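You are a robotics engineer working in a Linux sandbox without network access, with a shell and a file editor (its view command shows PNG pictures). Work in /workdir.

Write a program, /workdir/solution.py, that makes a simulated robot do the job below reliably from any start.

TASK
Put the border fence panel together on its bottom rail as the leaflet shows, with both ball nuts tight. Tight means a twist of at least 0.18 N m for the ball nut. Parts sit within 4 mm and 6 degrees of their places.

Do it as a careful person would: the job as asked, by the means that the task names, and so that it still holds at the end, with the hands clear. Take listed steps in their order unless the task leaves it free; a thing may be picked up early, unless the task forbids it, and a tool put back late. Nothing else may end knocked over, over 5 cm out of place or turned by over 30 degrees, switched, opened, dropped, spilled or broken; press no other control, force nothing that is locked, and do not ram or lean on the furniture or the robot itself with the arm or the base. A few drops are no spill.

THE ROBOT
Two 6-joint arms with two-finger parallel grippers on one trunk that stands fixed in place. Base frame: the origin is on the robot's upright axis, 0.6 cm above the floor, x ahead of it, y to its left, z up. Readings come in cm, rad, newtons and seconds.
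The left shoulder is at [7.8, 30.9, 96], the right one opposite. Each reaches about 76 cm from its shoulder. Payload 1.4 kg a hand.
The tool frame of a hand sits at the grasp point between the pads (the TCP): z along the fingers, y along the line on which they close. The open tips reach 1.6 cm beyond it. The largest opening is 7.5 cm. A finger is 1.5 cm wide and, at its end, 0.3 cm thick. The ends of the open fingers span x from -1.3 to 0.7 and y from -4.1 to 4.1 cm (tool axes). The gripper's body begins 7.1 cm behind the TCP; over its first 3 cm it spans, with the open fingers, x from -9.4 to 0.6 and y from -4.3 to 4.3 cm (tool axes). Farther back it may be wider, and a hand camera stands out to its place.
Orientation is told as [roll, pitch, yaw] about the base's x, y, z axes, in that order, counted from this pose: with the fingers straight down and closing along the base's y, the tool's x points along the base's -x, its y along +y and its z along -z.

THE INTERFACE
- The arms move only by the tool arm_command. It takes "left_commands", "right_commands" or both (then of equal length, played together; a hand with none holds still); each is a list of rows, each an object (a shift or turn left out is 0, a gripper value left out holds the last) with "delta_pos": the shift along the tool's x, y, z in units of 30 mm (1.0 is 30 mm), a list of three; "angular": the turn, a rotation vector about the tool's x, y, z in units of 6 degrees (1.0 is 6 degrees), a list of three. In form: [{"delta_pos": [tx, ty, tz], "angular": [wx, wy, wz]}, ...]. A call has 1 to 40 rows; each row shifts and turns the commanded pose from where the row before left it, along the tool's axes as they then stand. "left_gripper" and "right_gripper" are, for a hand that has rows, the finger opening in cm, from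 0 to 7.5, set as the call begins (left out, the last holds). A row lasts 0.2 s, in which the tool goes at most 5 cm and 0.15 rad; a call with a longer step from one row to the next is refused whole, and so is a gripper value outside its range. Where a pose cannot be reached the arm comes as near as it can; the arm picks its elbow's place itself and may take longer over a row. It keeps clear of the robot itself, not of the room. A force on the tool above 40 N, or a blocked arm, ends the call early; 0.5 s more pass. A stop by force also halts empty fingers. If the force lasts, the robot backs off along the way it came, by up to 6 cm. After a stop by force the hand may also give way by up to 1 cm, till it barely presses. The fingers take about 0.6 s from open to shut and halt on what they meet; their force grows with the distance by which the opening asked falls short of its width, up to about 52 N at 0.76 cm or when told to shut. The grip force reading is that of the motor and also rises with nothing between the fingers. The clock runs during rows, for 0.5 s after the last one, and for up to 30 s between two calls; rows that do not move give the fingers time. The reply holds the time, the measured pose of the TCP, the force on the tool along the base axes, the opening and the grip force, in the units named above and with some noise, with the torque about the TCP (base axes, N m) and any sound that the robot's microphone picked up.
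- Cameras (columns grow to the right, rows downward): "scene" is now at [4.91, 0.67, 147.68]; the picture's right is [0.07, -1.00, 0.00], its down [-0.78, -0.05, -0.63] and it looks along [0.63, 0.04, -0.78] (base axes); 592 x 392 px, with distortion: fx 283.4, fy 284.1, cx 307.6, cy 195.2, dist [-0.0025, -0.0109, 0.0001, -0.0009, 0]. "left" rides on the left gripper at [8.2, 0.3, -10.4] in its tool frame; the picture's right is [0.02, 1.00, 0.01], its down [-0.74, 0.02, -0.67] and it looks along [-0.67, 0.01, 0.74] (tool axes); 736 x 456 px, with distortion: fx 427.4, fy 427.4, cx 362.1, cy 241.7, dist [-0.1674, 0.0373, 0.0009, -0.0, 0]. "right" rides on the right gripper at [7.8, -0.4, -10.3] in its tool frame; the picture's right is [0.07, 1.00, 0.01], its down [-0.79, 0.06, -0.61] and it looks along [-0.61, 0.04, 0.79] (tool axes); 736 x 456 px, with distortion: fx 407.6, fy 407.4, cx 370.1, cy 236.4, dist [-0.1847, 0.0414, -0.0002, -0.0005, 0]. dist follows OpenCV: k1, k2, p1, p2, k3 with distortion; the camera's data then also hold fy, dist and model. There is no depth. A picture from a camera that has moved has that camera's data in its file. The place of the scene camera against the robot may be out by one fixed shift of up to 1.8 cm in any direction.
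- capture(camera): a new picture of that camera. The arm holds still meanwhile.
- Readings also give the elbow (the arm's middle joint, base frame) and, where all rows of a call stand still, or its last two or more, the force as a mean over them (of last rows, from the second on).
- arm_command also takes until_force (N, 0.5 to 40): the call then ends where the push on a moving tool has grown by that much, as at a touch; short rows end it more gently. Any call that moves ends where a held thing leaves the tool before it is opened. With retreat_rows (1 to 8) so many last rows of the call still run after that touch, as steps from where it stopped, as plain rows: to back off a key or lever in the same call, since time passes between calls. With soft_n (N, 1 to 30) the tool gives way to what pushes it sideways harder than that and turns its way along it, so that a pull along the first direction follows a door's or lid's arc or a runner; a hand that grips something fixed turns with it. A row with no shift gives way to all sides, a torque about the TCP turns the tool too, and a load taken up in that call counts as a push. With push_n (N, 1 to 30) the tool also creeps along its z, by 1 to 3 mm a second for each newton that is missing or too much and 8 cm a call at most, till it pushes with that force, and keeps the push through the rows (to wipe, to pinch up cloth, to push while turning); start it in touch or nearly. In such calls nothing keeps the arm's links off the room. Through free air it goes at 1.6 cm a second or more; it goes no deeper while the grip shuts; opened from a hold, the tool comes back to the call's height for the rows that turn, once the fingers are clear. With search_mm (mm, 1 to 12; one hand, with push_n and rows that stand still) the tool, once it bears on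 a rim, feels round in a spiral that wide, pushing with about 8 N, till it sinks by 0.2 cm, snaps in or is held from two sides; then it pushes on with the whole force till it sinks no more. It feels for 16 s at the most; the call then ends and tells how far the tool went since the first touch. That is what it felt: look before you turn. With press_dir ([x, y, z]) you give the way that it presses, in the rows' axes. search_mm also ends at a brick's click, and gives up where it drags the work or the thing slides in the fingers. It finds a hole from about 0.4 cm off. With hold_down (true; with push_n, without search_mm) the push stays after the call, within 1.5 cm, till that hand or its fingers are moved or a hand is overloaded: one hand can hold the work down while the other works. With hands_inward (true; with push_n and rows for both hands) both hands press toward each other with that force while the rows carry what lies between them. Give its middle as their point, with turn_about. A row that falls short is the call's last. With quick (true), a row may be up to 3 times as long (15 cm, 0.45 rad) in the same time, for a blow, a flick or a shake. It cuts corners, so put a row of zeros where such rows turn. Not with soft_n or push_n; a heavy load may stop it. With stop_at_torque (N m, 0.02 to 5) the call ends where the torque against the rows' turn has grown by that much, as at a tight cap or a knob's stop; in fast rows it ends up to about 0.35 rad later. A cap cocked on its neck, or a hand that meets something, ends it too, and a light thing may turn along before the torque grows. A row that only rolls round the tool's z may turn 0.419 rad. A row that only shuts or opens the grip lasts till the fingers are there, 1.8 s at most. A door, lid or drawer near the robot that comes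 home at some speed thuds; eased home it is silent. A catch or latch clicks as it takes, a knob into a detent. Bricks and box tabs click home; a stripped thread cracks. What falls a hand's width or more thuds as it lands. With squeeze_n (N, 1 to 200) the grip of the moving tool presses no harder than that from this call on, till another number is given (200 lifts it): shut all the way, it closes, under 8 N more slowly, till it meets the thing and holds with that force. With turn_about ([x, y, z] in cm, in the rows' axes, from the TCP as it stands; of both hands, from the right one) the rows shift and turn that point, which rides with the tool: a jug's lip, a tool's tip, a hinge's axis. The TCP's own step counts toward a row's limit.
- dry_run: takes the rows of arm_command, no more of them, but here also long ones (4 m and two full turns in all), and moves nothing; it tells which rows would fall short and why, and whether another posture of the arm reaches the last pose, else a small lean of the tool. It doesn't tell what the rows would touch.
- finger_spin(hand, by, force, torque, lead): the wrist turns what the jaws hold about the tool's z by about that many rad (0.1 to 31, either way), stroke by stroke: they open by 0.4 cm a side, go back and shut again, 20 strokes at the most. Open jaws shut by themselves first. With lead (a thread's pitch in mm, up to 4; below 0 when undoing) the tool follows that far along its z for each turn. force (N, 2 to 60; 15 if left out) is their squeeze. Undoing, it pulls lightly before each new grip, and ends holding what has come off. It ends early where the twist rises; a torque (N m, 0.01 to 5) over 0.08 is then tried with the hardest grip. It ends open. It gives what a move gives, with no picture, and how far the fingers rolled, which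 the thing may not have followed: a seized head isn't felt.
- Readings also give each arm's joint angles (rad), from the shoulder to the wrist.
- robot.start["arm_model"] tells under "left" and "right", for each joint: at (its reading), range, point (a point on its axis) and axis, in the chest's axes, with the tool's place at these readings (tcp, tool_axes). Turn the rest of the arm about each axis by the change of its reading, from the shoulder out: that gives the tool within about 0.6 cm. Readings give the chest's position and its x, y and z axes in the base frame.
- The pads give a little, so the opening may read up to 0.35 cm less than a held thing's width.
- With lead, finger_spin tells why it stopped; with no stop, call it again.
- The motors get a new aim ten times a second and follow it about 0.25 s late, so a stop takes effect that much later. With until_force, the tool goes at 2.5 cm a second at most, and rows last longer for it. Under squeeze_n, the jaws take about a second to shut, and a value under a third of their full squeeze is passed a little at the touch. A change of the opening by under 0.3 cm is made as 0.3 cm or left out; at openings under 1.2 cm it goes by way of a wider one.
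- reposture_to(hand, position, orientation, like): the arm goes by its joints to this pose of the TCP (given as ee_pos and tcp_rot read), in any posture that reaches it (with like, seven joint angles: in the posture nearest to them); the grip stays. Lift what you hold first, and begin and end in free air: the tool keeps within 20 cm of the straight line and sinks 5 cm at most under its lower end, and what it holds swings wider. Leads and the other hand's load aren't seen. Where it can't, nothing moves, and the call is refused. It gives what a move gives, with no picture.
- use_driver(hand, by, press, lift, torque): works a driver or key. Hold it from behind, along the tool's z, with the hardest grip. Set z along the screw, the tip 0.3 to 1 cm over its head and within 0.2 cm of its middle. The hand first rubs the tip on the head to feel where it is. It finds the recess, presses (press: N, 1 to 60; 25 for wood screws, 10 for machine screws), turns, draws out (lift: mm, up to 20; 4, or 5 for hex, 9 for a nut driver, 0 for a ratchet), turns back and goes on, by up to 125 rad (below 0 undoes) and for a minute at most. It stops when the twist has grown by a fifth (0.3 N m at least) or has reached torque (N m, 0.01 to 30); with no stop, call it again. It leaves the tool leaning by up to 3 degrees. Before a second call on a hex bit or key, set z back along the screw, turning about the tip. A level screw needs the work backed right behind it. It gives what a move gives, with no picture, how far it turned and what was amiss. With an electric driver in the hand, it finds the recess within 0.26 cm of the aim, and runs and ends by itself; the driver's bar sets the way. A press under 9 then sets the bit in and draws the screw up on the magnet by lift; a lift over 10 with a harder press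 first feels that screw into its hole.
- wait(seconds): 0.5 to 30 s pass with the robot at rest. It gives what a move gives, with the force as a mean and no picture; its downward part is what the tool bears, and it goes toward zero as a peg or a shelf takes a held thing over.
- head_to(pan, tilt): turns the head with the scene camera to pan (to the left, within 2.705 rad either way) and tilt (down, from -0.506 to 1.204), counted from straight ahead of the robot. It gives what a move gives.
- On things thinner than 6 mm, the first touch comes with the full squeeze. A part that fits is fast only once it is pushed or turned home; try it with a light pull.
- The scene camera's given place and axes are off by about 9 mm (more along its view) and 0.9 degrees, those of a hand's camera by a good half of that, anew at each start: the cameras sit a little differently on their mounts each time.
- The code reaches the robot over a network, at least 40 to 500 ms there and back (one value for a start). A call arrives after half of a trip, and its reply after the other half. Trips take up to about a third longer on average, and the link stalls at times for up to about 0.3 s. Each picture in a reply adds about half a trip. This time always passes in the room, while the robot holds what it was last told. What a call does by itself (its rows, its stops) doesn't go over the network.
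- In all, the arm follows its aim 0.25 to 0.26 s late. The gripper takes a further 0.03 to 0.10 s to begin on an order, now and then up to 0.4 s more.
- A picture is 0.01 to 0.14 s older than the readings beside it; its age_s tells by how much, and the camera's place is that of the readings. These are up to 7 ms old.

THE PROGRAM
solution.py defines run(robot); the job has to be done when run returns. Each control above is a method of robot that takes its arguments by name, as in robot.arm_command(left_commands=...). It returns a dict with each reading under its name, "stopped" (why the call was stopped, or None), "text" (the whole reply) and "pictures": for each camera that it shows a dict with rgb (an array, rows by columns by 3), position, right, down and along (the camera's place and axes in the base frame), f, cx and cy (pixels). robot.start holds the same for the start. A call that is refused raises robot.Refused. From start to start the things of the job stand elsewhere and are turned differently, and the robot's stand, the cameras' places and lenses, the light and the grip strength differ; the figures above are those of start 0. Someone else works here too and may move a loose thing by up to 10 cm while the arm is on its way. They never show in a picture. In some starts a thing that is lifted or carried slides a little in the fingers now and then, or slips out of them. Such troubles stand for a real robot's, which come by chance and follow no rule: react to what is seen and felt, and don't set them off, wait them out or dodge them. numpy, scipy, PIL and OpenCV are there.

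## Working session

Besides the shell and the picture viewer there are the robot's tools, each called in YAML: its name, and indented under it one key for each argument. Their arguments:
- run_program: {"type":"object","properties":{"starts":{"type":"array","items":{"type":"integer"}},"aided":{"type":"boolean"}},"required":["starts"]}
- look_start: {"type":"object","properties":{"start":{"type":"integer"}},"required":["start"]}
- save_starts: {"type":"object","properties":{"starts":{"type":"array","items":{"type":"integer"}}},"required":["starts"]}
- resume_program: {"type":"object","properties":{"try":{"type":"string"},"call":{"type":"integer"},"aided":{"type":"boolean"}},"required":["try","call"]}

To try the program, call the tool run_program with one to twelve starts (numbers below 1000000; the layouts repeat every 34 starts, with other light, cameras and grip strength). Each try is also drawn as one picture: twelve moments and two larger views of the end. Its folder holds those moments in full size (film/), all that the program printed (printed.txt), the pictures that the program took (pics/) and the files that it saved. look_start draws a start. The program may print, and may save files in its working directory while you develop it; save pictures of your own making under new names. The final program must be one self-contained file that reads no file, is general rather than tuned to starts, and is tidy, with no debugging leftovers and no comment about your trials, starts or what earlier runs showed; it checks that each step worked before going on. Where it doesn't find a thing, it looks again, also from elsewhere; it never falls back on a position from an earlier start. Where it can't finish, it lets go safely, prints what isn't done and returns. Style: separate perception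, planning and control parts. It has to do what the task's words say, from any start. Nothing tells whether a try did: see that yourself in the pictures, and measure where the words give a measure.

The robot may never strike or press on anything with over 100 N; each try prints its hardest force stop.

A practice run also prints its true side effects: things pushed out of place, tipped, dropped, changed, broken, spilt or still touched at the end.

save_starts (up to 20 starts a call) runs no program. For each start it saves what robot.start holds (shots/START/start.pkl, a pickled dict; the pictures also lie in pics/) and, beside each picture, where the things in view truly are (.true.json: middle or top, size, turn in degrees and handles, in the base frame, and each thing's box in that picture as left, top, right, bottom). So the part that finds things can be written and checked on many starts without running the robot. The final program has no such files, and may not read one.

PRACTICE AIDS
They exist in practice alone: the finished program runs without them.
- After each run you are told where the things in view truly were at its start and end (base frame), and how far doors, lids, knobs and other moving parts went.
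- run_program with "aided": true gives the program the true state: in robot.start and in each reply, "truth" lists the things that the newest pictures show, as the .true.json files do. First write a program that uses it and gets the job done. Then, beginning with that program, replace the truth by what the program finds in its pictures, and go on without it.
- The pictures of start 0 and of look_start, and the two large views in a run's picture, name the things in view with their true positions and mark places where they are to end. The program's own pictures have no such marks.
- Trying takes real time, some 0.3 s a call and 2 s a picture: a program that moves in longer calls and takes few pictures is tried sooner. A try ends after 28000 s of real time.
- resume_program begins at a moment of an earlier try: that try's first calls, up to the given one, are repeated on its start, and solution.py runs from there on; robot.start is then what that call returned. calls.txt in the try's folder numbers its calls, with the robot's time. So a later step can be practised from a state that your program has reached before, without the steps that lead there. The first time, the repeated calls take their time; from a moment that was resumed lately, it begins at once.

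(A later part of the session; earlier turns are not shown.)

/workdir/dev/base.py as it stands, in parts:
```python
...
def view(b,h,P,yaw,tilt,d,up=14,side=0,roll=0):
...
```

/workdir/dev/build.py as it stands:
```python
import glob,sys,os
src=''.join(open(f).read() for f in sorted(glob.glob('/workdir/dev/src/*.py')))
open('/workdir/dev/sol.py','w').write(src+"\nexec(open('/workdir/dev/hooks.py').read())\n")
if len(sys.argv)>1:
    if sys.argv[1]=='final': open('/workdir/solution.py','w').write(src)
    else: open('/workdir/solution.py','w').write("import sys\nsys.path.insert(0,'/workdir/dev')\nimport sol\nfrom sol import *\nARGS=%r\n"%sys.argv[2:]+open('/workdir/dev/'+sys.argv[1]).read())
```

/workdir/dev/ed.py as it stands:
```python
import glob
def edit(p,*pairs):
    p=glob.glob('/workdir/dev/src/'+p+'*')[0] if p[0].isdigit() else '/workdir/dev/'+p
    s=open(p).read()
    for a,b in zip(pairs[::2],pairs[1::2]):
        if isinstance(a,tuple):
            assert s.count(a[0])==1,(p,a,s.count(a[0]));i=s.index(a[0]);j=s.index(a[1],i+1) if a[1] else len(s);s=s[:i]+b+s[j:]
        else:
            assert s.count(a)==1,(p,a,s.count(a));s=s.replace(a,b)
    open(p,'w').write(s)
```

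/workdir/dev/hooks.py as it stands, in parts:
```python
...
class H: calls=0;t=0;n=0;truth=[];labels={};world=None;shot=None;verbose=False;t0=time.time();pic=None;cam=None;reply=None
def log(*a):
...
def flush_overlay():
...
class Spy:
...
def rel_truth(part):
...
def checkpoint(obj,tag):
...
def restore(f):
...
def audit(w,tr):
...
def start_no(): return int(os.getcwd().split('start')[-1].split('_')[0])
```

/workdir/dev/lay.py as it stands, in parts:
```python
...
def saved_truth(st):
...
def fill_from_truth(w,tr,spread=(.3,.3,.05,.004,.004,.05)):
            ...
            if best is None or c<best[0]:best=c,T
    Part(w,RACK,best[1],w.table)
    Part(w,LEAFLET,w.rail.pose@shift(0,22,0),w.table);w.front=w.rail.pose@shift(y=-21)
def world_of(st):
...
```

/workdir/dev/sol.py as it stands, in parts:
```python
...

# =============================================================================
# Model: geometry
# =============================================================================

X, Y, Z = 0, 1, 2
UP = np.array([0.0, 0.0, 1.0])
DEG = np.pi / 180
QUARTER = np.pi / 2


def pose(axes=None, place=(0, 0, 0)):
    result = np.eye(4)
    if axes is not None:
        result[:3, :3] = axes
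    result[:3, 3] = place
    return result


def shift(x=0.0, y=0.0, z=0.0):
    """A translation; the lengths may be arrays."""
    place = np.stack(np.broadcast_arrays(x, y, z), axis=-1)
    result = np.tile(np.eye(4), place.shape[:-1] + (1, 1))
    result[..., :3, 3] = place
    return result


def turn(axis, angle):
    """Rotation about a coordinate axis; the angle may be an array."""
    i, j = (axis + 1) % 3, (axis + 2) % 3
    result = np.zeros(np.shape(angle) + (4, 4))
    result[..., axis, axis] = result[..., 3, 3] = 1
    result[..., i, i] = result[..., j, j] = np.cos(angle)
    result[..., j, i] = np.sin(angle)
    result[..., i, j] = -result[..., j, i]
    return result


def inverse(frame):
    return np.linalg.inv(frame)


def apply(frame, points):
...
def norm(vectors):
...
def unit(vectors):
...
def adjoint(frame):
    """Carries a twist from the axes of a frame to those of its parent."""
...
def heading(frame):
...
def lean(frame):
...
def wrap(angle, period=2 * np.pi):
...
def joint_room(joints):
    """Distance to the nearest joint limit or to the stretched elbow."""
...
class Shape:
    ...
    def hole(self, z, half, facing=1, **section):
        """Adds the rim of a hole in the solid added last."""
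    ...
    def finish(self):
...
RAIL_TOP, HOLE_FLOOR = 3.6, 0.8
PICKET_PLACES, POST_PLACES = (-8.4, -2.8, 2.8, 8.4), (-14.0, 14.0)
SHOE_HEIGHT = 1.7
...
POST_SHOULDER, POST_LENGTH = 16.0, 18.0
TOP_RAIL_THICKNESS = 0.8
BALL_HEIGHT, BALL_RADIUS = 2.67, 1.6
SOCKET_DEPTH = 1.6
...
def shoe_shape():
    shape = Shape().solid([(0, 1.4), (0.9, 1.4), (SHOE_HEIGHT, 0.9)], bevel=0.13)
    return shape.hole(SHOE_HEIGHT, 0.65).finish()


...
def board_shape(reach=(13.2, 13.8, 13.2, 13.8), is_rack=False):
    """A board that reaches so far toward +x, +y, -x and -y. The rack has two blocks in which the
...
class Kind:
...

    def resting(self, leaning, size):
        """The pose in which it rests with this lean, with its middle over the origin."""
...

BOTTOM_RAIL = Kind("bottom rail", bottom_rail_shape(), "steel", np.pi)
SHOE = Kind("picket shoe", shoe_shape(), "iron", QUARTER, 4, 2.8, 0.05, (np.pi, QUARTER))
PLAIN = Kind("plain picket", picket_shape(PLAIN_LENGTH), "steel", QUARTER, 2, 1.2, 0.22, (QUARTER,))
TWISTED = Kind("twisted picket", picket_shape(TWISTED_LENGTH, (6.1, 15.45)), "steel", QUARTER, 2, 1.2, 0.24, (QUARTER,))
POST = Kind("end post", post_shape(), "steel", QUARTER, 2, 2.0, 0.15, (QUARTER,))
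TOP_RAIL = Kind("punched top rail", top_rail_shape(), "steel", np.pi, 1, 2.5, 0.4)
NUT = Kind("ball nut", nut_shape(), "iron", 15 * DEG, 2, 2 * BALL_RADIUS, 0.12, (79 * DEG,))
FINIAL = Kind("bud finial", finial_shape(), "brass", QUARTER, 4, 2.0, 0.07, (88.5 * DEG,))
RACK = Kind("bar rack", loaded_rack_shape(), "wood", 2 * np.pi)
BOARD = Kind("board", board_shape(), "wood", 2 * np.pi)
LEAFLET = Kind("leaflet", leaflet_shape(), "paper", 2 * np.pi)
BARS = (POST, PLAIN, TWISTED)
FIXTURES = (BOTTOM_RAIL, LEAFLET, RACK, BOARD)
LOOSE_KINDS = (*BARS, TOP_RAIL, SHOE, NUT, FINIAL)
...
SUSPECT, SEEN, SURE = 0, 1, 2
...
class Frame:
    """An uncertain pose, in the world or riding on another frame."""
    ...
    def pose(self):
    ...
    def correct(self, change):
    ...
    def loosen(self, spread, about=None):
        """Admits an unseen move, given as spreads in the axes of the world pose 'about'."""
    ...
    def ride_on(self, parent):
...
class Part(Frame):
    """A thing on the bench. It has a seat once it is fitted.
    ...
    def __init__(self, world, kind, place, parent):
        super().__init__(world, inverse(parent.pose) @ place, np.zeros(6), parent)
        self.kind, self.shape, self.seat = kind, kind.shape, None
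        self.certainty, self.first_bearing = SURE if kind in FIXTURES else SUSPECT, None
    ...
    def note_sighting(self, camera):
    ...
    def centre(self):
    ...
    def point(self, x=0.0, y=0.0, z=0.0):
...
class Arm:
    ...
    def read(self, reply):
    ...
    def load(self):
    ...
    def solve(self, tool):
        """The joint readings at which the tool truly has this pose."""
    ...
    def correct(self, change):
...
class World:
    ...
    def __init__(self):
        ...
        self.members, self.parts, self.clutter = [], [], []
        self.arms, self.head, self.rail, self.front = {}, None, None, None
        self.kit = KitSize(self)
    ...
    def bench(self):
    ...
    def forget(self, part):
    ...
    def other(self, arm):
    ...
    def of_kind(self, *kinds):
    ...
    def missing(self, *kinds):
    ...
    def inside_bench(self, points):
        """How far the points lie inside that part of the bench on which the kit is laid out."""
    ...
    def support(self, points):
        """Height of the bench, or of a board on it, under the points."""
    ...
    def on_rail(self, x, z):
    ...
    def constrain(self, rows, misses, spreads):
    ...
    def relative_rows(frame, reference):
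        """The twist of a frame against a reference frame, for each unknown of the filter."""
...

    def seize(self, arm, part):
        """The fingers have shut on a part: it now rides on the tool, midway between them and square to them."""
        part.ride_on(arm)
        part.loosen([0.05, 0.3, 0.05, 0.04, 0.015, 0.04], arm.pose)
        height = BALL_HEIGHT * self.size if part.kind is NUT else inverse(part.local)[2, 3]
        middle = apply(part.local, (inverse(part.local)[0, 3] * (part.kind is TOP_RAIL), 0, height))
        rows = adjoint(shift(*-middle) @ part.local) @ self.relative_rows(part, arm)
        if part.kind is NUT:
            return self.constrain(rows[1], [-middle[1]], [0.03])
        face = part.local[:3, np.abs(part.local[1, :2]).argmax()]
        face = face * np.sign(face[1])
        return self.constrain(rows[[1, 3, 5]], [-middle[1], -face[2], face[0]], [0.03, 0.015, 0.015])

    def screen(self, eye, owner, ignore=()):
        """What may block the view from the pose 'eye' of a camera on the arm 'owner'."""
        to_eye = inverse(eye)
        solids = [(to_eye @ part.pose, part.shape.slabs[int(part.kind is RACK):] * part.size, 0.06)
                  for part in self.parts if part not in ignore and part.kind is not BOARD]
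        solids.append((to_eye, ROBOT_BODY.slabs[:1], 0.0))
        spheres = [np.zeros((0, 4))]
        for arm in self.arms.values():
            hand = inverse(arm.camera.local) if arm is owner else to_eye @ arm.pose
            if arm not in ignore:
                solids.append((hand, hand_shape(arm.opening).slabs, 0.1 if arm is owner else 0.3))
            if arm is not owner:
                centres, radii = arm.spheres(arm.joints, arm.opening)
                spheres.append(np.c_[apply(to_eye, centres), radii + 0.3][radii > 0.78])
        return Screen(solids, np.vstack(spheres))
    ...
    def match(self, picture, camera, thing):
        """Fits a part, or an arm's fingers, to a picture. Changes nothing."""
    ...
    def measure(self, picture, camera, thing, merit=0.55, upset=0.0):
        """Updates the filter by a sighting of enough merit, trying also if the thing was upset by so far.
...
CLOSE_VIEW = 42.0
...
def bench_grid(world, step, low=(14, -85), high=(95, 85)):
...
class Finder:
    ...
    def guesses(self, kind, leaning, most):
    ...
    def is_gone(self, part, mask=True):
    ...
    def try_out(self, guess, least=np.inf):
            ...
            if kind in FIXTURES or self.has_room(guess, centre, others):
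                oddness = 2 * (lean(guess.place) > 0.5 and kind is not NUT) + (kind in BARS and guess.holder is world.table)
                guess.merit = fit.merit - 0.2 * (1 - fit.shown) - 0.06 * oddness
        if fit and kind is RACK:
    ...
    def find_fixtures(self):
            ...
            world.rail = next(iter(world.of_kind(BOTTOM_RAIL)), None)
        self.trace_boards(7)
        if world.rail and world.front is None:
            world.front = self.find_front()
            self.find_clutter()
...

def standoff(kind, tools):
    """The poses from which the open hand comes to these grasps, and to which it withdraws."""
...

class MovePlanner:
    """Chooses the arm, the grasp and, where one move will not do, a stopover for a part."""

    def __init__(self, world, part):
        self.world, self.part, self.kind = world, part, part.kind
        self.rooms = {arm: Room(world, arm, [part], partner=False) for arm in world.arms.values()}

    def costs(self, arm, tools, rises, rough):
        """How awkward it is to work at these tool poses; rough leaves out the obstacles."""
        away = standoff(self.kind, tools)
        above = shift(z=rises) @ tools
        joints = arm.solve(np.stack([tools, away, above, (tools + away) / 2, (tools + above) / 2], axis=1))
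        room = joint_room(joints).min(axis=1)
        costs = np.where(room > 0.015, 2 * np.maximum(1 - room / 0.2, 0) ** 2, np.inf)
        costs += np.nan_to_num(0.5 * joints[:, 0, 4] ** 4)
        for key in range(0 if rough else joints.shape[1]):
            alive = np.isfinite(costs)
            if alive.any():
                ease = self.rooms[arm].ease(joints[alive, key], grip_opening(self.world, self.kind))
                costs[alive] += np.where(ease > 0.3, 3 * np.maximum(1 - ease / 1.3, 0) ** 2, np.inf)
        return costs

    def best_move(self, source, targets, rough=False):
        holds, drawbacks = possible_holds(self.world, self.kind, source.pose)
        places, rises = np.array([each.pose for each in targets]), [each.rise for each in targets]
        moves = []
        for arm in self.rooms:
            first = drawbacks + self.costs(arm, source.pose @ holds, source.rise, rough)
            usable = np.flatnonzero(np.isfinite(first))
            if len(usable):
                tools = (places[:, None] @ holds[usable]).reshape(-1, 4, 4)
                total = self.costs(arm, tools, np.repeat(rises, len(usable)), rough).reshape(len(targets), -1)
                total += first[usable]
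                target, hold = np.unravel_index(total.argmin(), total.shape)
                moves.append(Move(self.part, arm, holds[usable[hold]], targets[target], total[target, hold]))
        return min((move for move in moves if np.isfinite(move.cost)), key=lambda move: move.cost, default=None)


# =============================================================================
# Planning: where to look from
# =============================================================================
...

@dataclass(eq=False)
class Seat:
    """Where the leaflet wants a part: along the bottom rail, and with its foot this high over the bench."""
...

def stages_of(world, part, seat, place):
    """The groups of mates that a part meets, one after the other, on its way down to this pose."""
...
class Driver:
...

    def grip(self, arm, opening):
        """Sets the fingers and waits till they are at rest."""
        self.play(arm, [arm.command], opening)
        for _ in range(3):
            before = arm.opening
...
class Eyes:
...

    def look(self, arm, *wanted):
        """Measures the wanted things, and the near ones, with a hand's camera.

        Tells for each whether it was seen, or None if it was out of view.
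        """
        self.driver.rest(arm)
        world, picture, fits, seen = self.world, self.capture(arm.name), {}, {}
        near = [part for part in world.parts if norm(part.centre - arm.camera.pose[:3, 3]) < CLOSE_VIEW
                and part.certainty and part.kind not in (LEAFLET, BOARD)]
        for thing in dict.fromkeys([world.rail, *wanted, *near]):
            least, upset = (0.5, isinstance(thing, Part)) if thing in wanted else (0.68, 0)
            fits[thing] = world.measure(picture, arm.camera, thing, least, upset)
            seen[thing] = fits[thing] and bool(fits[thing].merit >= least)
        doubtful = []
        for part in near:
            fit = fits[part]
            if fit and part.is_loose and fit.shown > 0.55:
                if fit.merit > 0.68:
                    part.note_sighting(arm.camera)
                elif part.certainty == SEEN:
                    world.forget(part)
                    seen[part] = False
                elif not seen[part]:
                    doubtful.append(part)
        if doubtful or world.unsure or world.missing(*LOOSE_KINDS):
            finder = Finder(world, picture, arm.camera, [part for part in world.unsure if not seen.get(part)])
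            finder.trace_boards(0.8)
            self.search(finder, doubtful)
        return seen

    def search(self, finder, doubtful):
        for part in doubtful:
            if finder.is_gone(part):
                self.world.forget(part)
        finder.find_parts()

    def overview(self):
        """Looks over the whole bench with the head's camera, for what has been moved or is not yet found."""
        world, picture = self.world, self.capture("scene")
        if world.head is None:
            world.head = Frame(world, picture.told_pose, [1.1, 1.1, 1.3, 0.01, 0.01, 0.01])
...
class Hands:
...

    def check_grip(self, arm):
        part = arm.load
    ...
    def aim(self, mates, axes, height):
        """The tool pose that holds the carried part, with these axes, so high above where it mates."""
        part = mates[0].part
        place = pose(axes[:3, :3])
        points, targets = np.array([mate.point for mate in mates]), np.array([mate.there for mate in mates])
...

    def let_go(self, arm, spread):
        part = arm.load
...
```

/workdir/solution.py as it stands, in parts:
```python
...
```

View /workdir/tmp/a.png

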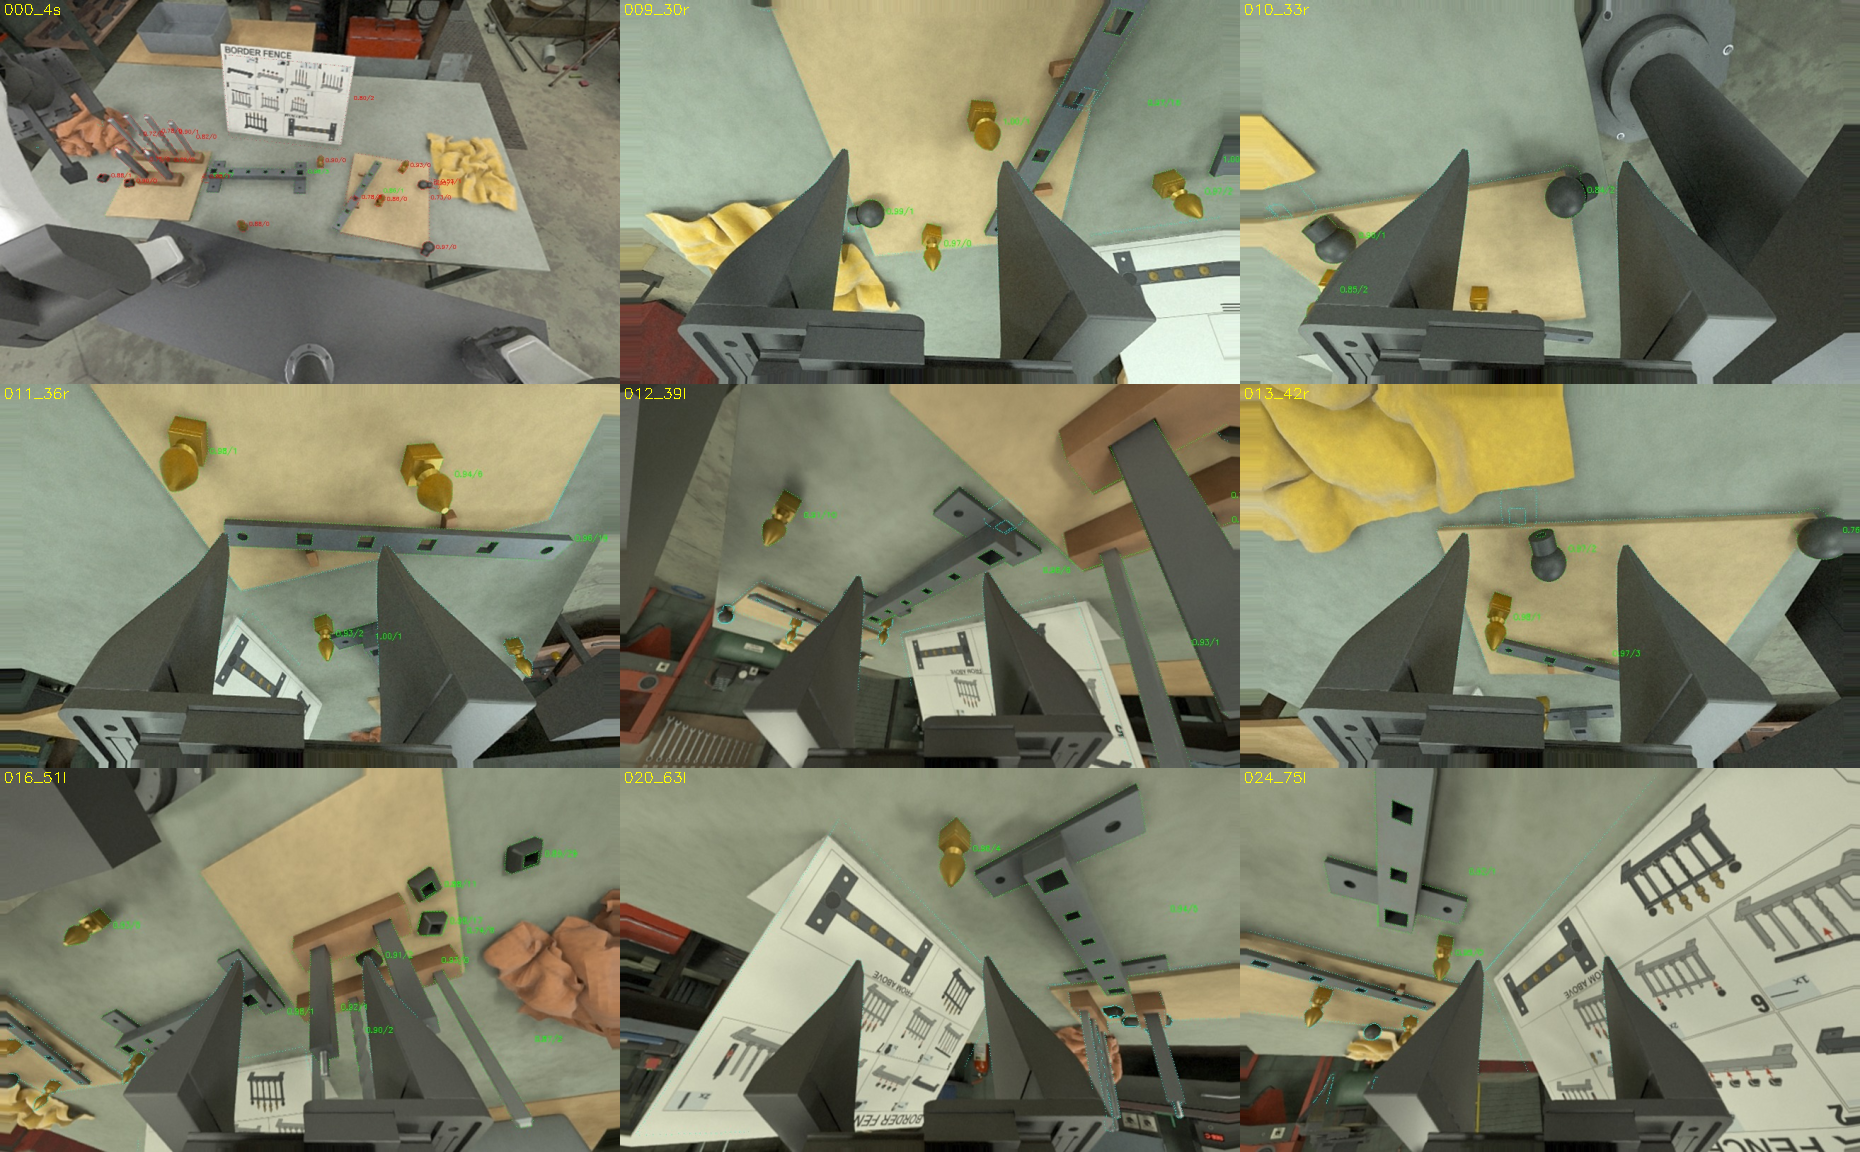

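```bash
cd /workdir/dev
python3 - <<'E'
from ed import edit
s=open('src/50_plan.py').read()
i=s.index('# =============================================================================\n# Planning: grasps')
open('src/50_plan.py','w').write(s[:i].rstrip('\n')+'\n')
open('src/52_moves.py','w').write('''

# =============================================================================
# Planning: grasps, and moves from one place to another
# =============================================================================

TILTS = np.arange(-50, 101, 6) * DEG
FINGERTIP = 1.62
EASY_MOVE = 3.0

# Where a part may be gripped: x and z on the part, and the drawback of that spot.
GRIP_SPOTS = {
    SHOE: [(0, 0.6, 0)],
    PLAIN: [(0, 18.2, 0.2), (0, 16.5, 0.1), (0, 14.0, 0), (0, 10.5, 0)],
    TWISTED: [(0, 20.2, 0.2), (0, 18.5, 0.1), (0, 16.8, 0)],
    POST: [(0, 14.8, 0.1), (0, 13.0, 0), (0, 10.5, 0)],
    TOP_RAIL: [(x, 0.4, (x / 5) ** 2) for x in (0, -2, 2, -4, 4, -6, 6)],
    NUT: [(0, BALL_HEIGHT, 0)],
    FINIAL: [(0, 1.2, 0), (0, 4.1, 2.5)],
}


@dataclass(eq=False)
class Seat:
    """Where the leaflet wants a part: along the bottom rail, with its foot this high over the bench.
    It comes straight down from a rise above that."""
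    kind: Kind
    x: float
    z: float
    rise: float

    def stations(self, world):
        return [Station(world.on_rail(self.x, self.z) @ turn(Z, yaw), self.rise, self)
                for yaw in np.arange(0, 6.28, self.kind.period)]

    def misfit(self, part):
        """How far a part is off this seat, as a share of what will do."""
        place = inverse(part.world.on_rail(self.x, self.z)) @ part.pose
        yaw = wrap(heading(place), self.kind.period) * (self.kind is not NUT)
        play = 0.3 + 0.03 * (self.z - RAIL_TOP) * (self.z > RAIL_TOP)
        return max(norm(place[:2, 3]) / play, abs(place[2, 3]) / 0.3, lean(place) / (5 * DEG), abs(yaw) / (8 * DEG))


PICKETS = list(zip((PLAIN, TWISTED, TWISTED, PLAIN), PICKET_PLACES))
SHORT_FIRST = sorted(PICKETS, key=lambda picket: picket[0] is TWISTED)
LEAFLET_STEPS = [
    [Seat(SHOE, x, RAIL_TOP, 3) for x in PICKET_PLACES],
    [Seat(kind, x, HOLE_FLOOR, 7) for kind, x in SHORT_FIRST],
    [Seat(POST, x, HOLE_FLOOR, 6) for x in POST_PLACES],
    [Seat(TOP_RAIL, 0, HOLE_FLOOR + POST_SHOULDER, 8)],
    [Seat(NUT, x, HOLE_FLOOR + POST_SHOULDER + TOP_RAIL_THICKNESS, 4) for x in POST_PLACES],
    [Seat(FINIAL, x, HOLE_FLOOR + kind.shape.extent[2] - SOCKET_DEPTH, 4) for kind, x in SHORT_FIRST],
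]


@dataclass
class Station:
    """A pose of a part, how far the part moves straight up or down there, and the seat that this is, if any."""
    pose: np.ndarray
    rise: float
    seat: Seat = None


@dataclass
class Holds:
    """Tool poses in a part's axes, their drawbacks, and how wide the fingers open for them."""
    poses: np.ndarray
    drawbacks: np.ndarray
    opening: float


@dataclass
class Move:
    """One pick and place. The hold is the tool's pose in the part's axes."""
    part: Part
    arm: Arm
    hold: np.ndarray
    opening: float
    target: Station
    cost: float


def cheapest(moves):
    return min((move for move in moves if move and np.isfinite(move.cost)), key=lambda move: move.cost, default=None)


def lift_of(kind):
    return 5.0 if kind in BARS else 3.5


def holds_across(world, kind, place, closings):
    """Tool poses in the axes of a part that has this pose, with the fingers closing in these directions."""
    holds, drawbacks = [np.zeros((0, 4, 4))], [np.zeros(0)]
    for closing, (x, z, drawback) in itertools.product(closings, GRIP_SPOTS[kind]):
        along_axis = abs(closing @ place[:3, 2])
        if max(abs(closing[2]), along_axis) < 0.6:
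            spot = apply(place, np.array([x, 0, z]) * world.size)
            height = spot[2] - (place[2, 3] if kind is SHOE and lean(place) < 0.6 else world.support(spot))
            depth = np.clip(FINGERTIP + 0.25 - height, 0.4, 1.3)
            lift = np.maximum((FINGERTIP - depth) * np.cos(TILTS) + 0.45 * np.abs(np.sin(TILTS)) + 0.2 - height, 0)
            front = unit(np.cross(UP, closing))
            upright = pose(np.c_[front, closing, np.cross(front, closing)], spot)
            holds.append(inverse(place) @ shift(z=lift) @ upright @ turn(Y, -TILTS) @ shift(z=-depth))
            drawbacks.append(drawback + 3 * along_axis + 0.1 * (TILTS - 0.5) ** 2)
    return np.concatenate(holds), np.concatenate(drawbacks)


def possible_holds(world, kind, place):
    """By the faces with the fingers wide or narrow and, for small things, also over the corners."""
    width, around = kind.width * world.size, turn(Z, np.arange(24) * 15 * DEG)[:, :3, 1]
    poses, drawbacks = holds_across(world, kind, place, around if kind is NUT else around[::6] @ place[:3, :3].T)
    if kind is TOP_RAIL:
        poses, drawbacks = (each[np.abs(poses[:, 0, 1]) < 0.5] for each in (poses, drawbacks))
    holds = [Holds(poses, drawbacks, width + 1.6), Holds(poses, drawbacks + 0.6, width + 0.9)]
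    if kind in (SHOE, FINIAL):
        poses, drawbacks = holds_across(world, kind, place, np.delete(around, np.s_[::6], 0) @ place[:3, :3].T)
        holds.append(Holds(poses, drawbacks + 1.5, 1.33 * width + 0.9))
    return holds


'''+s[s.index('def standoff'):s.index('class MovePlanner')]+'''class MovePlanner:
    """Chooses the arm, the grasp and, where one move will not do, a stopover for a part."""

    def __init__(self, world, part, without=()):
        self.world, self.part, self.kind = world, part, part.kind
        self.rooms = {arm: Room(world, arm, [part, *without], partner=False) for arm in world.arms.values()}
        if part.is_held:
            self.grasps = [(part.parent, Holds(inverse(part.local)[None], np.zeros(1), part.parent.opening + 1.2))]
        else:
            self.grasps = self.grasps_at(Station(part.pose, lift_of(part.kind)), possible_holds(world, part.kind, part.pose))

    def costs(self, arm, stations, holds, rough=False):
        """How awkward it is to work at each station (rows) with each hold; rough leaves out the obstacles."""
        places = np.array([station.pose for station in stations])[:, None]
        tools = places @ holds.poses
        away, above = standoff(self.kind, tools), shift(z=[[station.rise] for station in stations]) @ tools
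        keys = [tools, away, above] + ([] if rough else [(tools + away) / 2, (tools + above) / 2])
        if self.kind is NUT and stations[0].seat:
            keys += [places @ turn(Z, swing) @ holds.poses for swing in (-0.6, -1.2)]
        joints = arm.solve(np.stack(keys, axis=2))
        room = joint_room(joints).min(axis=2)
        costs = np.where(room > 0.015, 2 * np.maximum(1 - room / 0.2, 0) ** 2, np.inf)
        costs += np.nan_to_num(0.5 * joints[..., 0, 4] ** 4) + holds.drawbacks
        for key in range(0 if rough else len(keys)):
            alive = np.isfinite(costs)
            if alive.any():
                ease = self.rooms[arm].ease(joints[alive, key], holds.opening)
                costs[alive] += np.where(ease > 0.3, 3 * np.maximum(1 - ease / 1.3, 0) ** 2, np.inf)
        return costs

    def grasps_at(self, station, choices):
        """Pairs of an arm and the holds that it can use at a station, with that cost in their drawbacks."""
        grasps, random = [], np.random.default_rng()
        for arm, holds in itertools.product(self.rooms, choices):
            costs = self.costs(arm, [station], holds)[0] + random.uniform(0, self.part.setbacks, len(holds.poses))
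            usable = np.argsort(costs)[:min(np.isfinite(costs).sum(), 120)]
            if len(usable):
                grasps.append((arm, Holds(holds.poses[usable], costs[usable], holds.opening)))
        return grasps

    def best_move(self, grasps, targets):
        best = None
        for arm, holds in sorted(grasps, key=lambda grasp: grasp[1].drawbacks[0]):
            if not best or holds.drawbacks[0] < best.cost:
                costs = self.costs(arm, targets, holds)
                target, hold = np.unravel_index(costs.argmin(), costs.shape)
                best = cheapest([best, Move(self.part, arm, holds.poses[hold], holds.opening, targets[target], costs.min())])
        return best

    def rough_costs(self, grasps, targets):
        return np.min([np.full(len(targets), np.inf)] + [self.costs(arm, targets, holds, True).min(axis=1)
                                                         for arm, holds in grasps], axis=0)

    def stopovers(self, count=120):
        """Free places on the bench where the part can stand. A nut may also be laid down another way round."""
        world, kind, random = self.world, self.kind, np.random.default_rng()
        spots = bench_grid(world, 1.0)
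        spots = random.choice(spots[np.hypot(spots[:, 0] - 6, np.abs(spots[:, 1]) - 30) < 56], 3000)
        places = shift(*spots.T) @ turn(Z, random.uniform(-np.pi, np.pi, len(spots)))
        leans = random.choice([0, kind.leans[0]] if kind in (NUT, FINIAL, SHOE) and lean(self.part.pose) > 0.5 else [0], len(spots))
        places = places @ np.array([kind.resting(leaning, world.size) for leaning in leans])
        spheres = cargo_spheres(kind, world.size, np.eye(4))
        points = (places[:, None] @ shift(*spheres[:, :3].T))[..., :3, 3]
        points[..., 2] = world.bench + 1
        room = Room(world, None, [self.part], partner=False)
        gaps = room.box_distances(points.reshape(-1, 3))[1:].min(axis=0).reshape(len(places), -1)
        gaps = (np.minimum(gaps, world.inside_bench(points)) - spheres[:, 3]).min(axis=1)
        if kind in BARS:
            gaps = np.minimum(gaps, np.abs(apply(inverse(world.rail.pose), places[:, :3, 3])[:, 0]) - 22)
        return [Station(place, 3.0) for place in places[gaps > min(2.5, gaps.max() - 1)][:count]]

    def by_stopover(self, targets):
        """The first of two moves that bring the part to one of the targets, with the cost of both."""
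        stopovers = self.stopovers()
        first = self.rough_costs(self.grasps, stopovers)
        moves = []
        for index in np.argsort(first + self.onward_costs(stopovers, targets))[:8]:
            move = self.best_move(self.grasps, [stopovers[index]])
            if move and targets:
                place = move.target.pose
                onward = self.best_move(self.grasps_at(move.target, possible_holds(self.world, self.kind, place)[:1]), targets)
                move.cost += 1 + (onward.cost if onward else 15 + 5 * lean(place))
            moves.append(move)
        return cheapest(moves)

    def onward_costs(self, stopovers, targets):
        """Roughly what it takes to get from each stopover to one of the targets."""
        upright = possible_holds(self.world, self.kind, shift(z=self.world.bench))[:1]
        costs = self.rough_costs([grasp for target in targets[:4] for grasp in self.grasps_at(target, upright)], stopovers)
        return np.minimum(costs, 10) + [3 * lean(stopover.pose) for stopover in stopovers]

    def plan(self, targets, direct_only=False):
        direct = self.best_move(self.grasps, targets) if targets else None
        if not self.grasps or direct_only or (direct and direct.cost < EASY_MOVE):
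            return direct
        return cheapest([direct, self.by_stopover(targets)])
''')
edit('55',('@dataclass(eq=False)\nclass Seat','def stages_of'),'')
edit('30','self.kind, self.shape, self.seat = kind, kind.shape, None','self.kind, self.shape, self.seat, self.setbacks = kind, kind.shape, None, 0')
edit('10','    def resting(self','    @functools.lru_cache(maxsize=64)\n    def resting(self')
edit('lay.py',"    Part(w,RACK,best[1],w.table)\n","    Part(w,RACK,best[1],w.table).shape=board_shape((13.15,13,13.15,14.5),True)\n")
E
python3 build.py; cat > f3.py <<'E'
# which shoes/finials can be grasped, with and without posts
import sys
from sol import *
for st in map(int,sys.argv[1:]):
    w=world_of(st);out=[];rack=w.of_kind(RACK)[0]
    for p in w.of_kind(SHOE,FINIAL):
        f=lambda wo:min([h.drawbacks[0] for a,h in MovePlanner(w,p,wo).grasps],default=np.inf)
        others=w.of_kind(p.kind)+(w.of_kind(*BARS,SHOE,TOP_RAIL) if p.kind is FINIAL else []);c=f(others)
        if c>3: out.append('%s %s r%.0f: %.1f, no posts %.1f, no bars %.1f'%(p.kind.name[-6:],apply(inverse(rack.pose),p.centre).round(1),min(norm(p.centre[:2]-(6,30*s)) for s in(1,-1)),c,f(others+w.of_kind(POST)),f(others+w.of_kind(*BARS))))
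    print(st,' | '.join(out),flush=True)
E
export OMP_NUM_THREADS=1; (python3 f3.py $(seq 0 10) >/tmp/a.txt & python3 f3.py $(seq 11 21) > /tmp/b.txt; wait); cat /tmp/a.txt /tmp/b.txt
```

```text
0 
1 t shoe [-3.4  4.3  1.8] r37: inf, no posts inf, no bars 0.0
2 t shoe [17.6 16.5  0.9] r68: inf, no posts inf, no bars inf
3 
4 
5 
6 t shoe [-1.3 13.7  1.7] r49: 5.4, no posts 5.4, no bars 0.1
7 
8 
9 t shoe [9.1 2.4 1.8] r34: 3.1, no posts 1.5, no bars 0.0
10 
11 t shoe [-1.5 29.7  0.8] r72: inf, no posts inf, no bars inf
12 
13 t shoe [ -5.8 -16.8   0.9] r18: inf, no posts inf, no bars inf
14 t shoe [-7.8  3.7  1.7] r43: 4.3, no posts 0.8, no bars 0.0
15 
16 
17 t shoe [-1.1  5.3  1.7] r42: inf, no posts inf, no bars 0.2
18 
19 t shoe [-2.  14.3  1.8] r49: 8.4, no posts 8.4, no bars 0.8
20 
21 t shoe [-5.3  5.1  1.7] r47: inf, no posts 5.0, no bars 1.2
```

```bash
cd /workdir/dev; python3 - <<'E'
from ed import edit
edit('10','return shape.hole(SHOE_HEIGHT, 0.65).finish()','return shape.hole(SHOE_HEIGHT, 0.65).hole(0, 0.65, -1).finish()','0.12, (79 * DEG,))','0.12, (79 * DEG, 45 * DEG))')
edit('40','''                oddness = 2 * (lean(guess.place) > 0.5 and kind is not NUT) + (kind in BARS and guess.holder is world.table)
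''','''                is_fallen = lean(guess.place) > 0.5 and not (kind is NUT and lean(guess.place) > 1)
                oddness = 2 * is_fallen + (kind in BARS and guess.holder is world.table)
''','''        self.trace_boards(7)
        if world.rail and world.front is None:
''','''        if world.front is None and not world.missing(*FIXTURES):
            self.trace_boards(7)
''')
edit('30',('    def seize','    def screen'),'''    def seize(self, arm, part):
        """The fingers have shut on a part. It now rides on the tool, midway between them and,
        unless their gap shows that they hold it over its corners, square to them."""
        part.ride_on(arm)
        part.seat = None
        part.loosen([0.05, 0.3, 0.05, 0.04, 0.015, 0.04], arm.pose)
        along, _, height = apply(inverse(part.local), (0, 0, 0.8))
        middle = (along * (part.kind is TOP_RAIL), 0, BALL_HEIGHT * self.size if part.kind is NUT else height)
        is_round = part.kind is NUT or (part.kind is FINIAL and height > 3)
        flat_axes = [] if is_round else [Z]
        if not is_round and (arm.opening < part.kind.width * self.size + 0.02 or part.kind is TOP_RAIL):
            flat_axes.append(np.abs(part.local[1, :2]).argmin())
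            if part.kind is not TOP_RAIL:
                part.correct([0, 0, 0, 0, 0, wrap(np.arctan2(part.local[1, 1], part.local[1, 0]), QUARTER)])
        else:
            part.loosen([0, 0, 0, 0, 0, 0.12])
        middle, axes = apply(part.local, middle), part.local[:3, flat_axes].T
        rows = adjoint(shift(*-middle) @ part.local) @ self.relative_rows(part, arm)
        self.constrain(np.r_[rows[[Y]], np.cross(axes, (0, 1, 0)) @ rows[3:]],
                       -np.r_[middle[Y], axes[:, Y]], [0.03] + [0.015] * len(axes))

    def lose(self, part):
        """The part is no longer where it was; it is to be looked for near there."""
        self.clue = part.centre
        self.forget(part)

''','self.arms, self.head, self.rail, self.front = {}, None, None, None','self.arms, self.head, self.rail, self.front, self.clue = {}, None, None, None, None')
edit('65',('    def look(self',None),'''    def look(self, arm, *wanted):
        """Measures the wanted things, and the near ones, with a hand's camera.

        Tells for each whether it was seen, or None if it was out of view.
        """
        self.driver.rest(arm)
        world, picture, fits, seen = self.world, self.capture(arm.name), {}, {}
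        near = [part for part in world.parts if norm(part.centre - arm.camera.pose[:3, 3]) < CLOSE_VIEW
                and part.certainty and part.kind not in (LEAFLET, BOARD)]
        for thing in dict.fromkeys([world.rail, *wanted, *near]):
            least, upset = (0.5, isinstance(thing, Part)) if thing in wanted else (0.68, 0)
            fit = world.measure(picture, arm.camera, thing, max(least, 0.62 * (thing is world.rail)), upset)
            if thing in world.of_kind(BOTTOM_RAIL, RACK) and fit and fit.merit < 0.6 and fit.shown > 0.3:
                if self.follow_fixtures(self.capture("scene")):
                    fit = world.measure(picture, arm.camera, thing, least)
            fits[thing], seen[thing] = fit, fit and bool(fit.merit >= least)
        doubtful = []
        for part in near:
            fit = fits[part]
            if fit and part.kind in LOOSE_KINDS and not part.is_held and fit.shown > 0.55:
                if fit.merit > 0.68:
                    part.note_sighting(arm.camera)
                elif part.certainty == SEEN:
                    part.certainty, seen[part] = SUSPECT, False
                elif not seen[part]:
                    doubtful.append(part)
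        if doubtful or world.unsure or world.missing(*LOOSE_KINDS):
            finder = Finder(world, picture, arm.camera, [part for part in world.unsure if not seen.get(part)])
            finder.trace_boards(0.8)
            self.drop_gone(finder, doubtful)
            finder.find_parts()
        return seen

    def drop_gone(self, finder, doubtful):
        for part in doubtful:
            if finder.is_gone(part):
                self.world.lose(part)

    def follow_fixtures(self, scene):
        """Tells whether someone has moved the bottom rail or a board, and notes where to."""
        world, moves = self.world, [0]
        for fixture in world.of_kind(BOTTOM_RAIL, RACK, BOARD):
            fit, before = world.match(scene, world.head, fixture), fixture.centre
            if fit and fit.merit < 0.55:
                world.measure(scene, world.head, fixture, upset=4.0)
                moves.append(norm(fixture.centre - before))
        return max(moves) > 0.3

    def overview(self):
        """Looks over the whole bench with the head's camera, for what has been moved or is not yet found."""
        world, scene = self.world, self.capture("scene")
        if world.head is None:
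            world.head = Frame(world, scene.told_pose, [1.1, 1.1, 1.3, 0.01, 0.01, 0.01])
        self.follow_fixtures(scene)
        finder = Finder(world, scene, world.head)
        finder.find_fixtures()
        if not world.missing(*FIXTURES):
            fits = {part: world.match(scene, world.head, part) for part in world.parts if part.is_loose and part.certainty}
            self.drop_gone(finder, [part for part, fit in fits.items() if not fit or fit.merit < 0.5])
            finder.find_parts()
        return scene
''')
edit('60','    def grip(self, arm, opening):','    def grip(self, arm, opening, **options):','self.play(arm, [arm.command], opening)\n','self.play(arm, [arm.command], opening, **options)\n')
edit('70',('    def check_grip','    def lift'),'''    def inspect(self, part, arm):
        """Looks at a part, from new view points if need be. Tells whether it is where it is thought to be."""
        for looker in (None, arm, self.world.other(arm)):
            if not looker or self.go_to_any(looker, views_of_part(self.world, looker, part, (18, 34))):
                if self.eyes.look(looker or arm, part)[part]:
                    return True
            if part not in self.world.parts:
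                return False
        self.world.lose(part)
        return False

    def has_load(self, arm):
        width = arm.load.kind.width * self.world.size
        return 0.6 * width < arm.opening < 1.45 * width

    def check_grip(self, arm):
        if not self.has_load(arm):
            raise Setback(f"the {arm.load.kind.name} is not in the fingers")

    def reach_for(self, arm, part, hold, opening):
        """Brings the open fingers round a part."""
        driver = self.driver
        for _ in range(3):
            expected = part.centre
            self.go(arm, arm.solve(standoff(part.kind, part.pose @ hold)), opening)
            if not self.eyes.look(arm, part)[part]:
                if part in self.world.parts:
                    self.inspect(part, arm)
                raise Setback(f"the {part.kind.name} is not to be seen where it was")
            if norm(part.centre - expected) < 0.8:
                break
        grasp = part.pose @ hold
        driver.settle(arm, standoff(part.kind, grasp), arm.pose[:3, 3], ROUGH, 3)
        driver.glide(arm, grasp)
        driver.settle(arm, grasp, apply(arm.pose, (0, 0, 1)), GRASPING, 4)

    def pick(self, move):
        arm, part, driver = move.arm, move.part, self.driver
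        self.reach_for(arm, part, move.hold, move.opening)
        driver.grip(arm, 0)
        driver.relax(arm)
        self.world.seize(arm, part)
        self.check_grip(arm)
        self.lift(arm, lift_of(part.kind))
        self.eyes.look(arm, part)

''',('    def let_go',None),'''    def let_go(self, arm, seat, opening):
        part = arm.load
        self.driver.relax(arm)
        part.seat = seat
        part.ride_on(self.world.rail if seat else self.world.table)
        self.driver.grip(arm, max(opening, arm.opening + 1.0))
        part.loosen(SETTLING)
        if seat:
            self.world.rail.loosen(NUDGE)
        self.driver.glide(arm, standoff(part.kind, arm.pose), 1.0)

    def bring(self, arm, tool):
        self.go(arm, arm.solve(tool))
        self.check_grip(arm)
        arm.load.loosen(SLIP, arm.pose)

    def set_down(self, arm, station):
        driver, part = self.driver, arm.load

        def tool(height):
            return shift(z=height) @ station.pose @ inverse(part.local)

        self.bring(arm, tool(station.rise))
        self.eyes.look(arm, part)
        driver.glide(arm, tool(0.6))
        driver.settle(arm, tool(0.5), part.centre, (0.4, 0.4, 0.25, 0.02, 0.02, 0.08), 4)
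        driver.press(arm, tool(np.linspace(0.4, -0.1, 5)), part.centre, -0.5 * UP)

    def fit(self, arm, station):
        """Takes the load to its seat."""
        driver, part, seat = self.driver, arm.load, station.seat
        stages = stages_of(self.world, part, seat, station.pose)
        axes = inverse(self.world.rail.pose) @ station.pose
        self.bring(arm, self.aim(stages[0], axes, 2.5))
        if seat.kind is SHOE:
            driver.glide(arm, self.aim(stages[0], axes, 0.8))
            self.confirm(arm, stages[0], 0.08)
            driver.settle(arm, self.aim(stages[0], axes, 0.15), part.point(), (0.07, 0.07, 0.12, 0.03, 0.03, 0.025))
        else:
            for mates in stages:
                self.engage(arm, mates, axes)
            depth = self.world.on_rail(seat.x, seat.z)[2, 3] - mates[0].there[2]
            driver.glide(arm, self.aim(mates, axes, depth - 0.3), 0.4, free=False)

    def carry_out(self, move):
        arm, part, seat = move.arm, move.part, move.target.seat
        if not part.is_held:
            return self.pick(move)
        if seat:
            self.fit(arm, move.target)
        else:
            self.set_down(arm, move.target)
        self.let_go(arm, seat, move.opening)
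        if not self.inspect(part, arm):
            raise Setback(f"the {part.kind.name} is not where it was put")
        log('PUT', part.kind.name, seat and (seat.x, round(seat.misfit(part), 2)), rel_truth(part))
        if seat and seat.misfit(part) > 1:
            part.seat = None
            raise Setback(f"the {part.kind.name} does not sit right")
''','NUDGE = ','SETTLING = (0.1, 0.1, 0.2, 0.02, 0.02, 0.03)\nNUDGE = ',
'''with these axes, so high above where it mates."""
        part = mates[0].part
        place = pose(axes[:3, :3])''','''with these axes against the rail, so high above where it mates."""
        part = mates[0].part
        place = pose((self.world.rail.pose @ axes)[:3, :3])''')
edit('80',('    def search(self',None),'''    def search(self, scene, most_views):
        """Looks round with the hands, and in between with the head, till the kit is complete."""
        world = self.world
        search, vain_views = Search(world, scene, world.clue), 0
        for _ in range(most_views):
            if not world.missing(*LOOSE_KINDS):
                break
            vain_views += not world.unsure
            if vain_views % 5 == 2 or len(world.of_kind(*BARS)) < 6 and vain_views < 2:
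                self.overlook()
                vain_views += 1
            arm, views = search.next_views()
            if self.hands.go_to_any(arm, views):
                self.eyes.look(arm)
                search.note_view(arm)
            else:
                self.hands.park(world.other(arm))
        world.clue = None

    def overlook(self):
        for arm in self.world.arms.values():
            self.hands.park(arm)
        return self.eyes.overview()

    def prepare(self):
        scene = self.get_bearings()
        for arm in self.world.arms.values():
            self.hands.park(self.world.other(arm))
            self.calibrate(arm)
        self.search(scene, 25)

    def recover(self):
        """After a setback: lets an empty hand open, and takes the hands up from the work."""
        for arm in self.world.arms.values():
            if arm.load and not self.hands.has_load(arm):
                kind = arm.load.kind
                self.world.lose(arm.load)
                self.driver.grip(arm, kind.width + 1.5)
                self.driver.glide(arm, standoff(kind, arm.pose))
            elif arm.load:
                self.driver.glide(arm, shift(z=2) @ arm.pose)

    def step(self):
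        """Makes the next move. Tells whether there was one."""
        world = self.world
        if not any(arm.load for arm in world.arms.values()):
            self.eyes.overview()
            if world.clue is not None:
                self.search(self.overlook(), 12)
        move = next_move(world)
        if move:
            log('MOVE', move.part.kind.name, move.arm.name, move.part.centre, 'cost %.1f' % move.cost, 'hold', move.hold[:3, 3], 'tilt %.0f' % (np.arccos(-move.hold[2, 2]) / DEG), move.target.seat.x if move.target.seat else move.target.pose[:3, 3])
            try:
                self.hands.carry_out(move)
            except Setback as setback:
                print(f"Setback: {setback}.")
                log('SETBACK', setback)
                move.part.setbacks += 1
                self.recover()
        return move is not None
''')
open('src/53_order.py','w').write('''

# =============================================================================
# Planning: what to do next
# =============================================================================

def open_seats(world):
    taken = [part.seat for part in world.parts]
    return [seat for step in LEAFLET_STEPS for seat in step if seat not in taken]


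def is_ready(world, seat):
    """Whether all is in place that cannot be fitted after this seat is filled."""
    waiting = open_seats(world)
    if seat.kind in (SHOE, *BARS):
        return seat is next(other for other in waiting if other.x == seat.x)
    return waiting[0].kind is seat.kind


def plan_for(world, seats, parts, without=()):
    """The best move of one of the parts toward one of the seats."""
    planners = [MovePlanner(world, part, without) for part in parts if any(part.kind is seat.kind for seat in seats)]
    for direct_only, seat in itertools.product((True, False), seats):
        move = cheapest(planner.plan(seat.stations(world), direct_only) for planner in planners if planner.kind is seat.kind)
        if move and (move.cost < EASY_MOVE or not direct_only):
            return move
    return None


def next_move(world):
    """The next move in the leaflet's order, or None."""
    held = [part for part in world.parts if part.is_held]
    parts = held or [part for part in world.parts if part.is_loose and part.certainty == SURE and part.setbacks < 5]
    for step in LEAFLET_STEPS:
        move = plan_for(world, [seat for seat in step if seat in open_seats(world) and is_ready(world, seat)], parts)
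        if move:
            return move
    return MovePlanner(world, held[0]).plan([]) if held else None
''')
open('e7.py','w').write('''import traceback
def run(robot):
    robot=Spy(robot);stop=ARGS[0]
    if len(ARGS)>1: j=restore('/workdir/runs/'+ARGS[1]);H.world=j.world
    else: j=Job(robot);H.world=j.world;j.prepare();checkpoint(j,'prepared');log('AUDIT',audit(j.world,saved_truth(start_no())))
    w=j.world
    try:
      while open_seats(w) and stop not in open_seats(w)[0].kind.name and sum(p.setbacks for p in w.parts)<3 and j.step():
        checkpoint(j,'')
    except Exception: log(traceback.format_exc())
    flush_overlay()
''')
E
python3 build.py e7.py nut; cat > /tmp/q.py <<'E'
import sys;sys.path.insert(0,'/workdir/dev')
from sol import *
for st in (8,10,12):
    w=world_of(st);t=time.time();m=next_move(w);print(m.part.kind.name,m.cost,time.time()-t)
E
OMP_NUM_THREADS=1 python3 /tmp/q.py
```

```text
picket shoe 0.007948314859380572 0.3988215923309326
picket shoe 0.0013297409156146033 0.33167290687561035
picket shoe 0.0018235492569185785 0.48834848403930664
```

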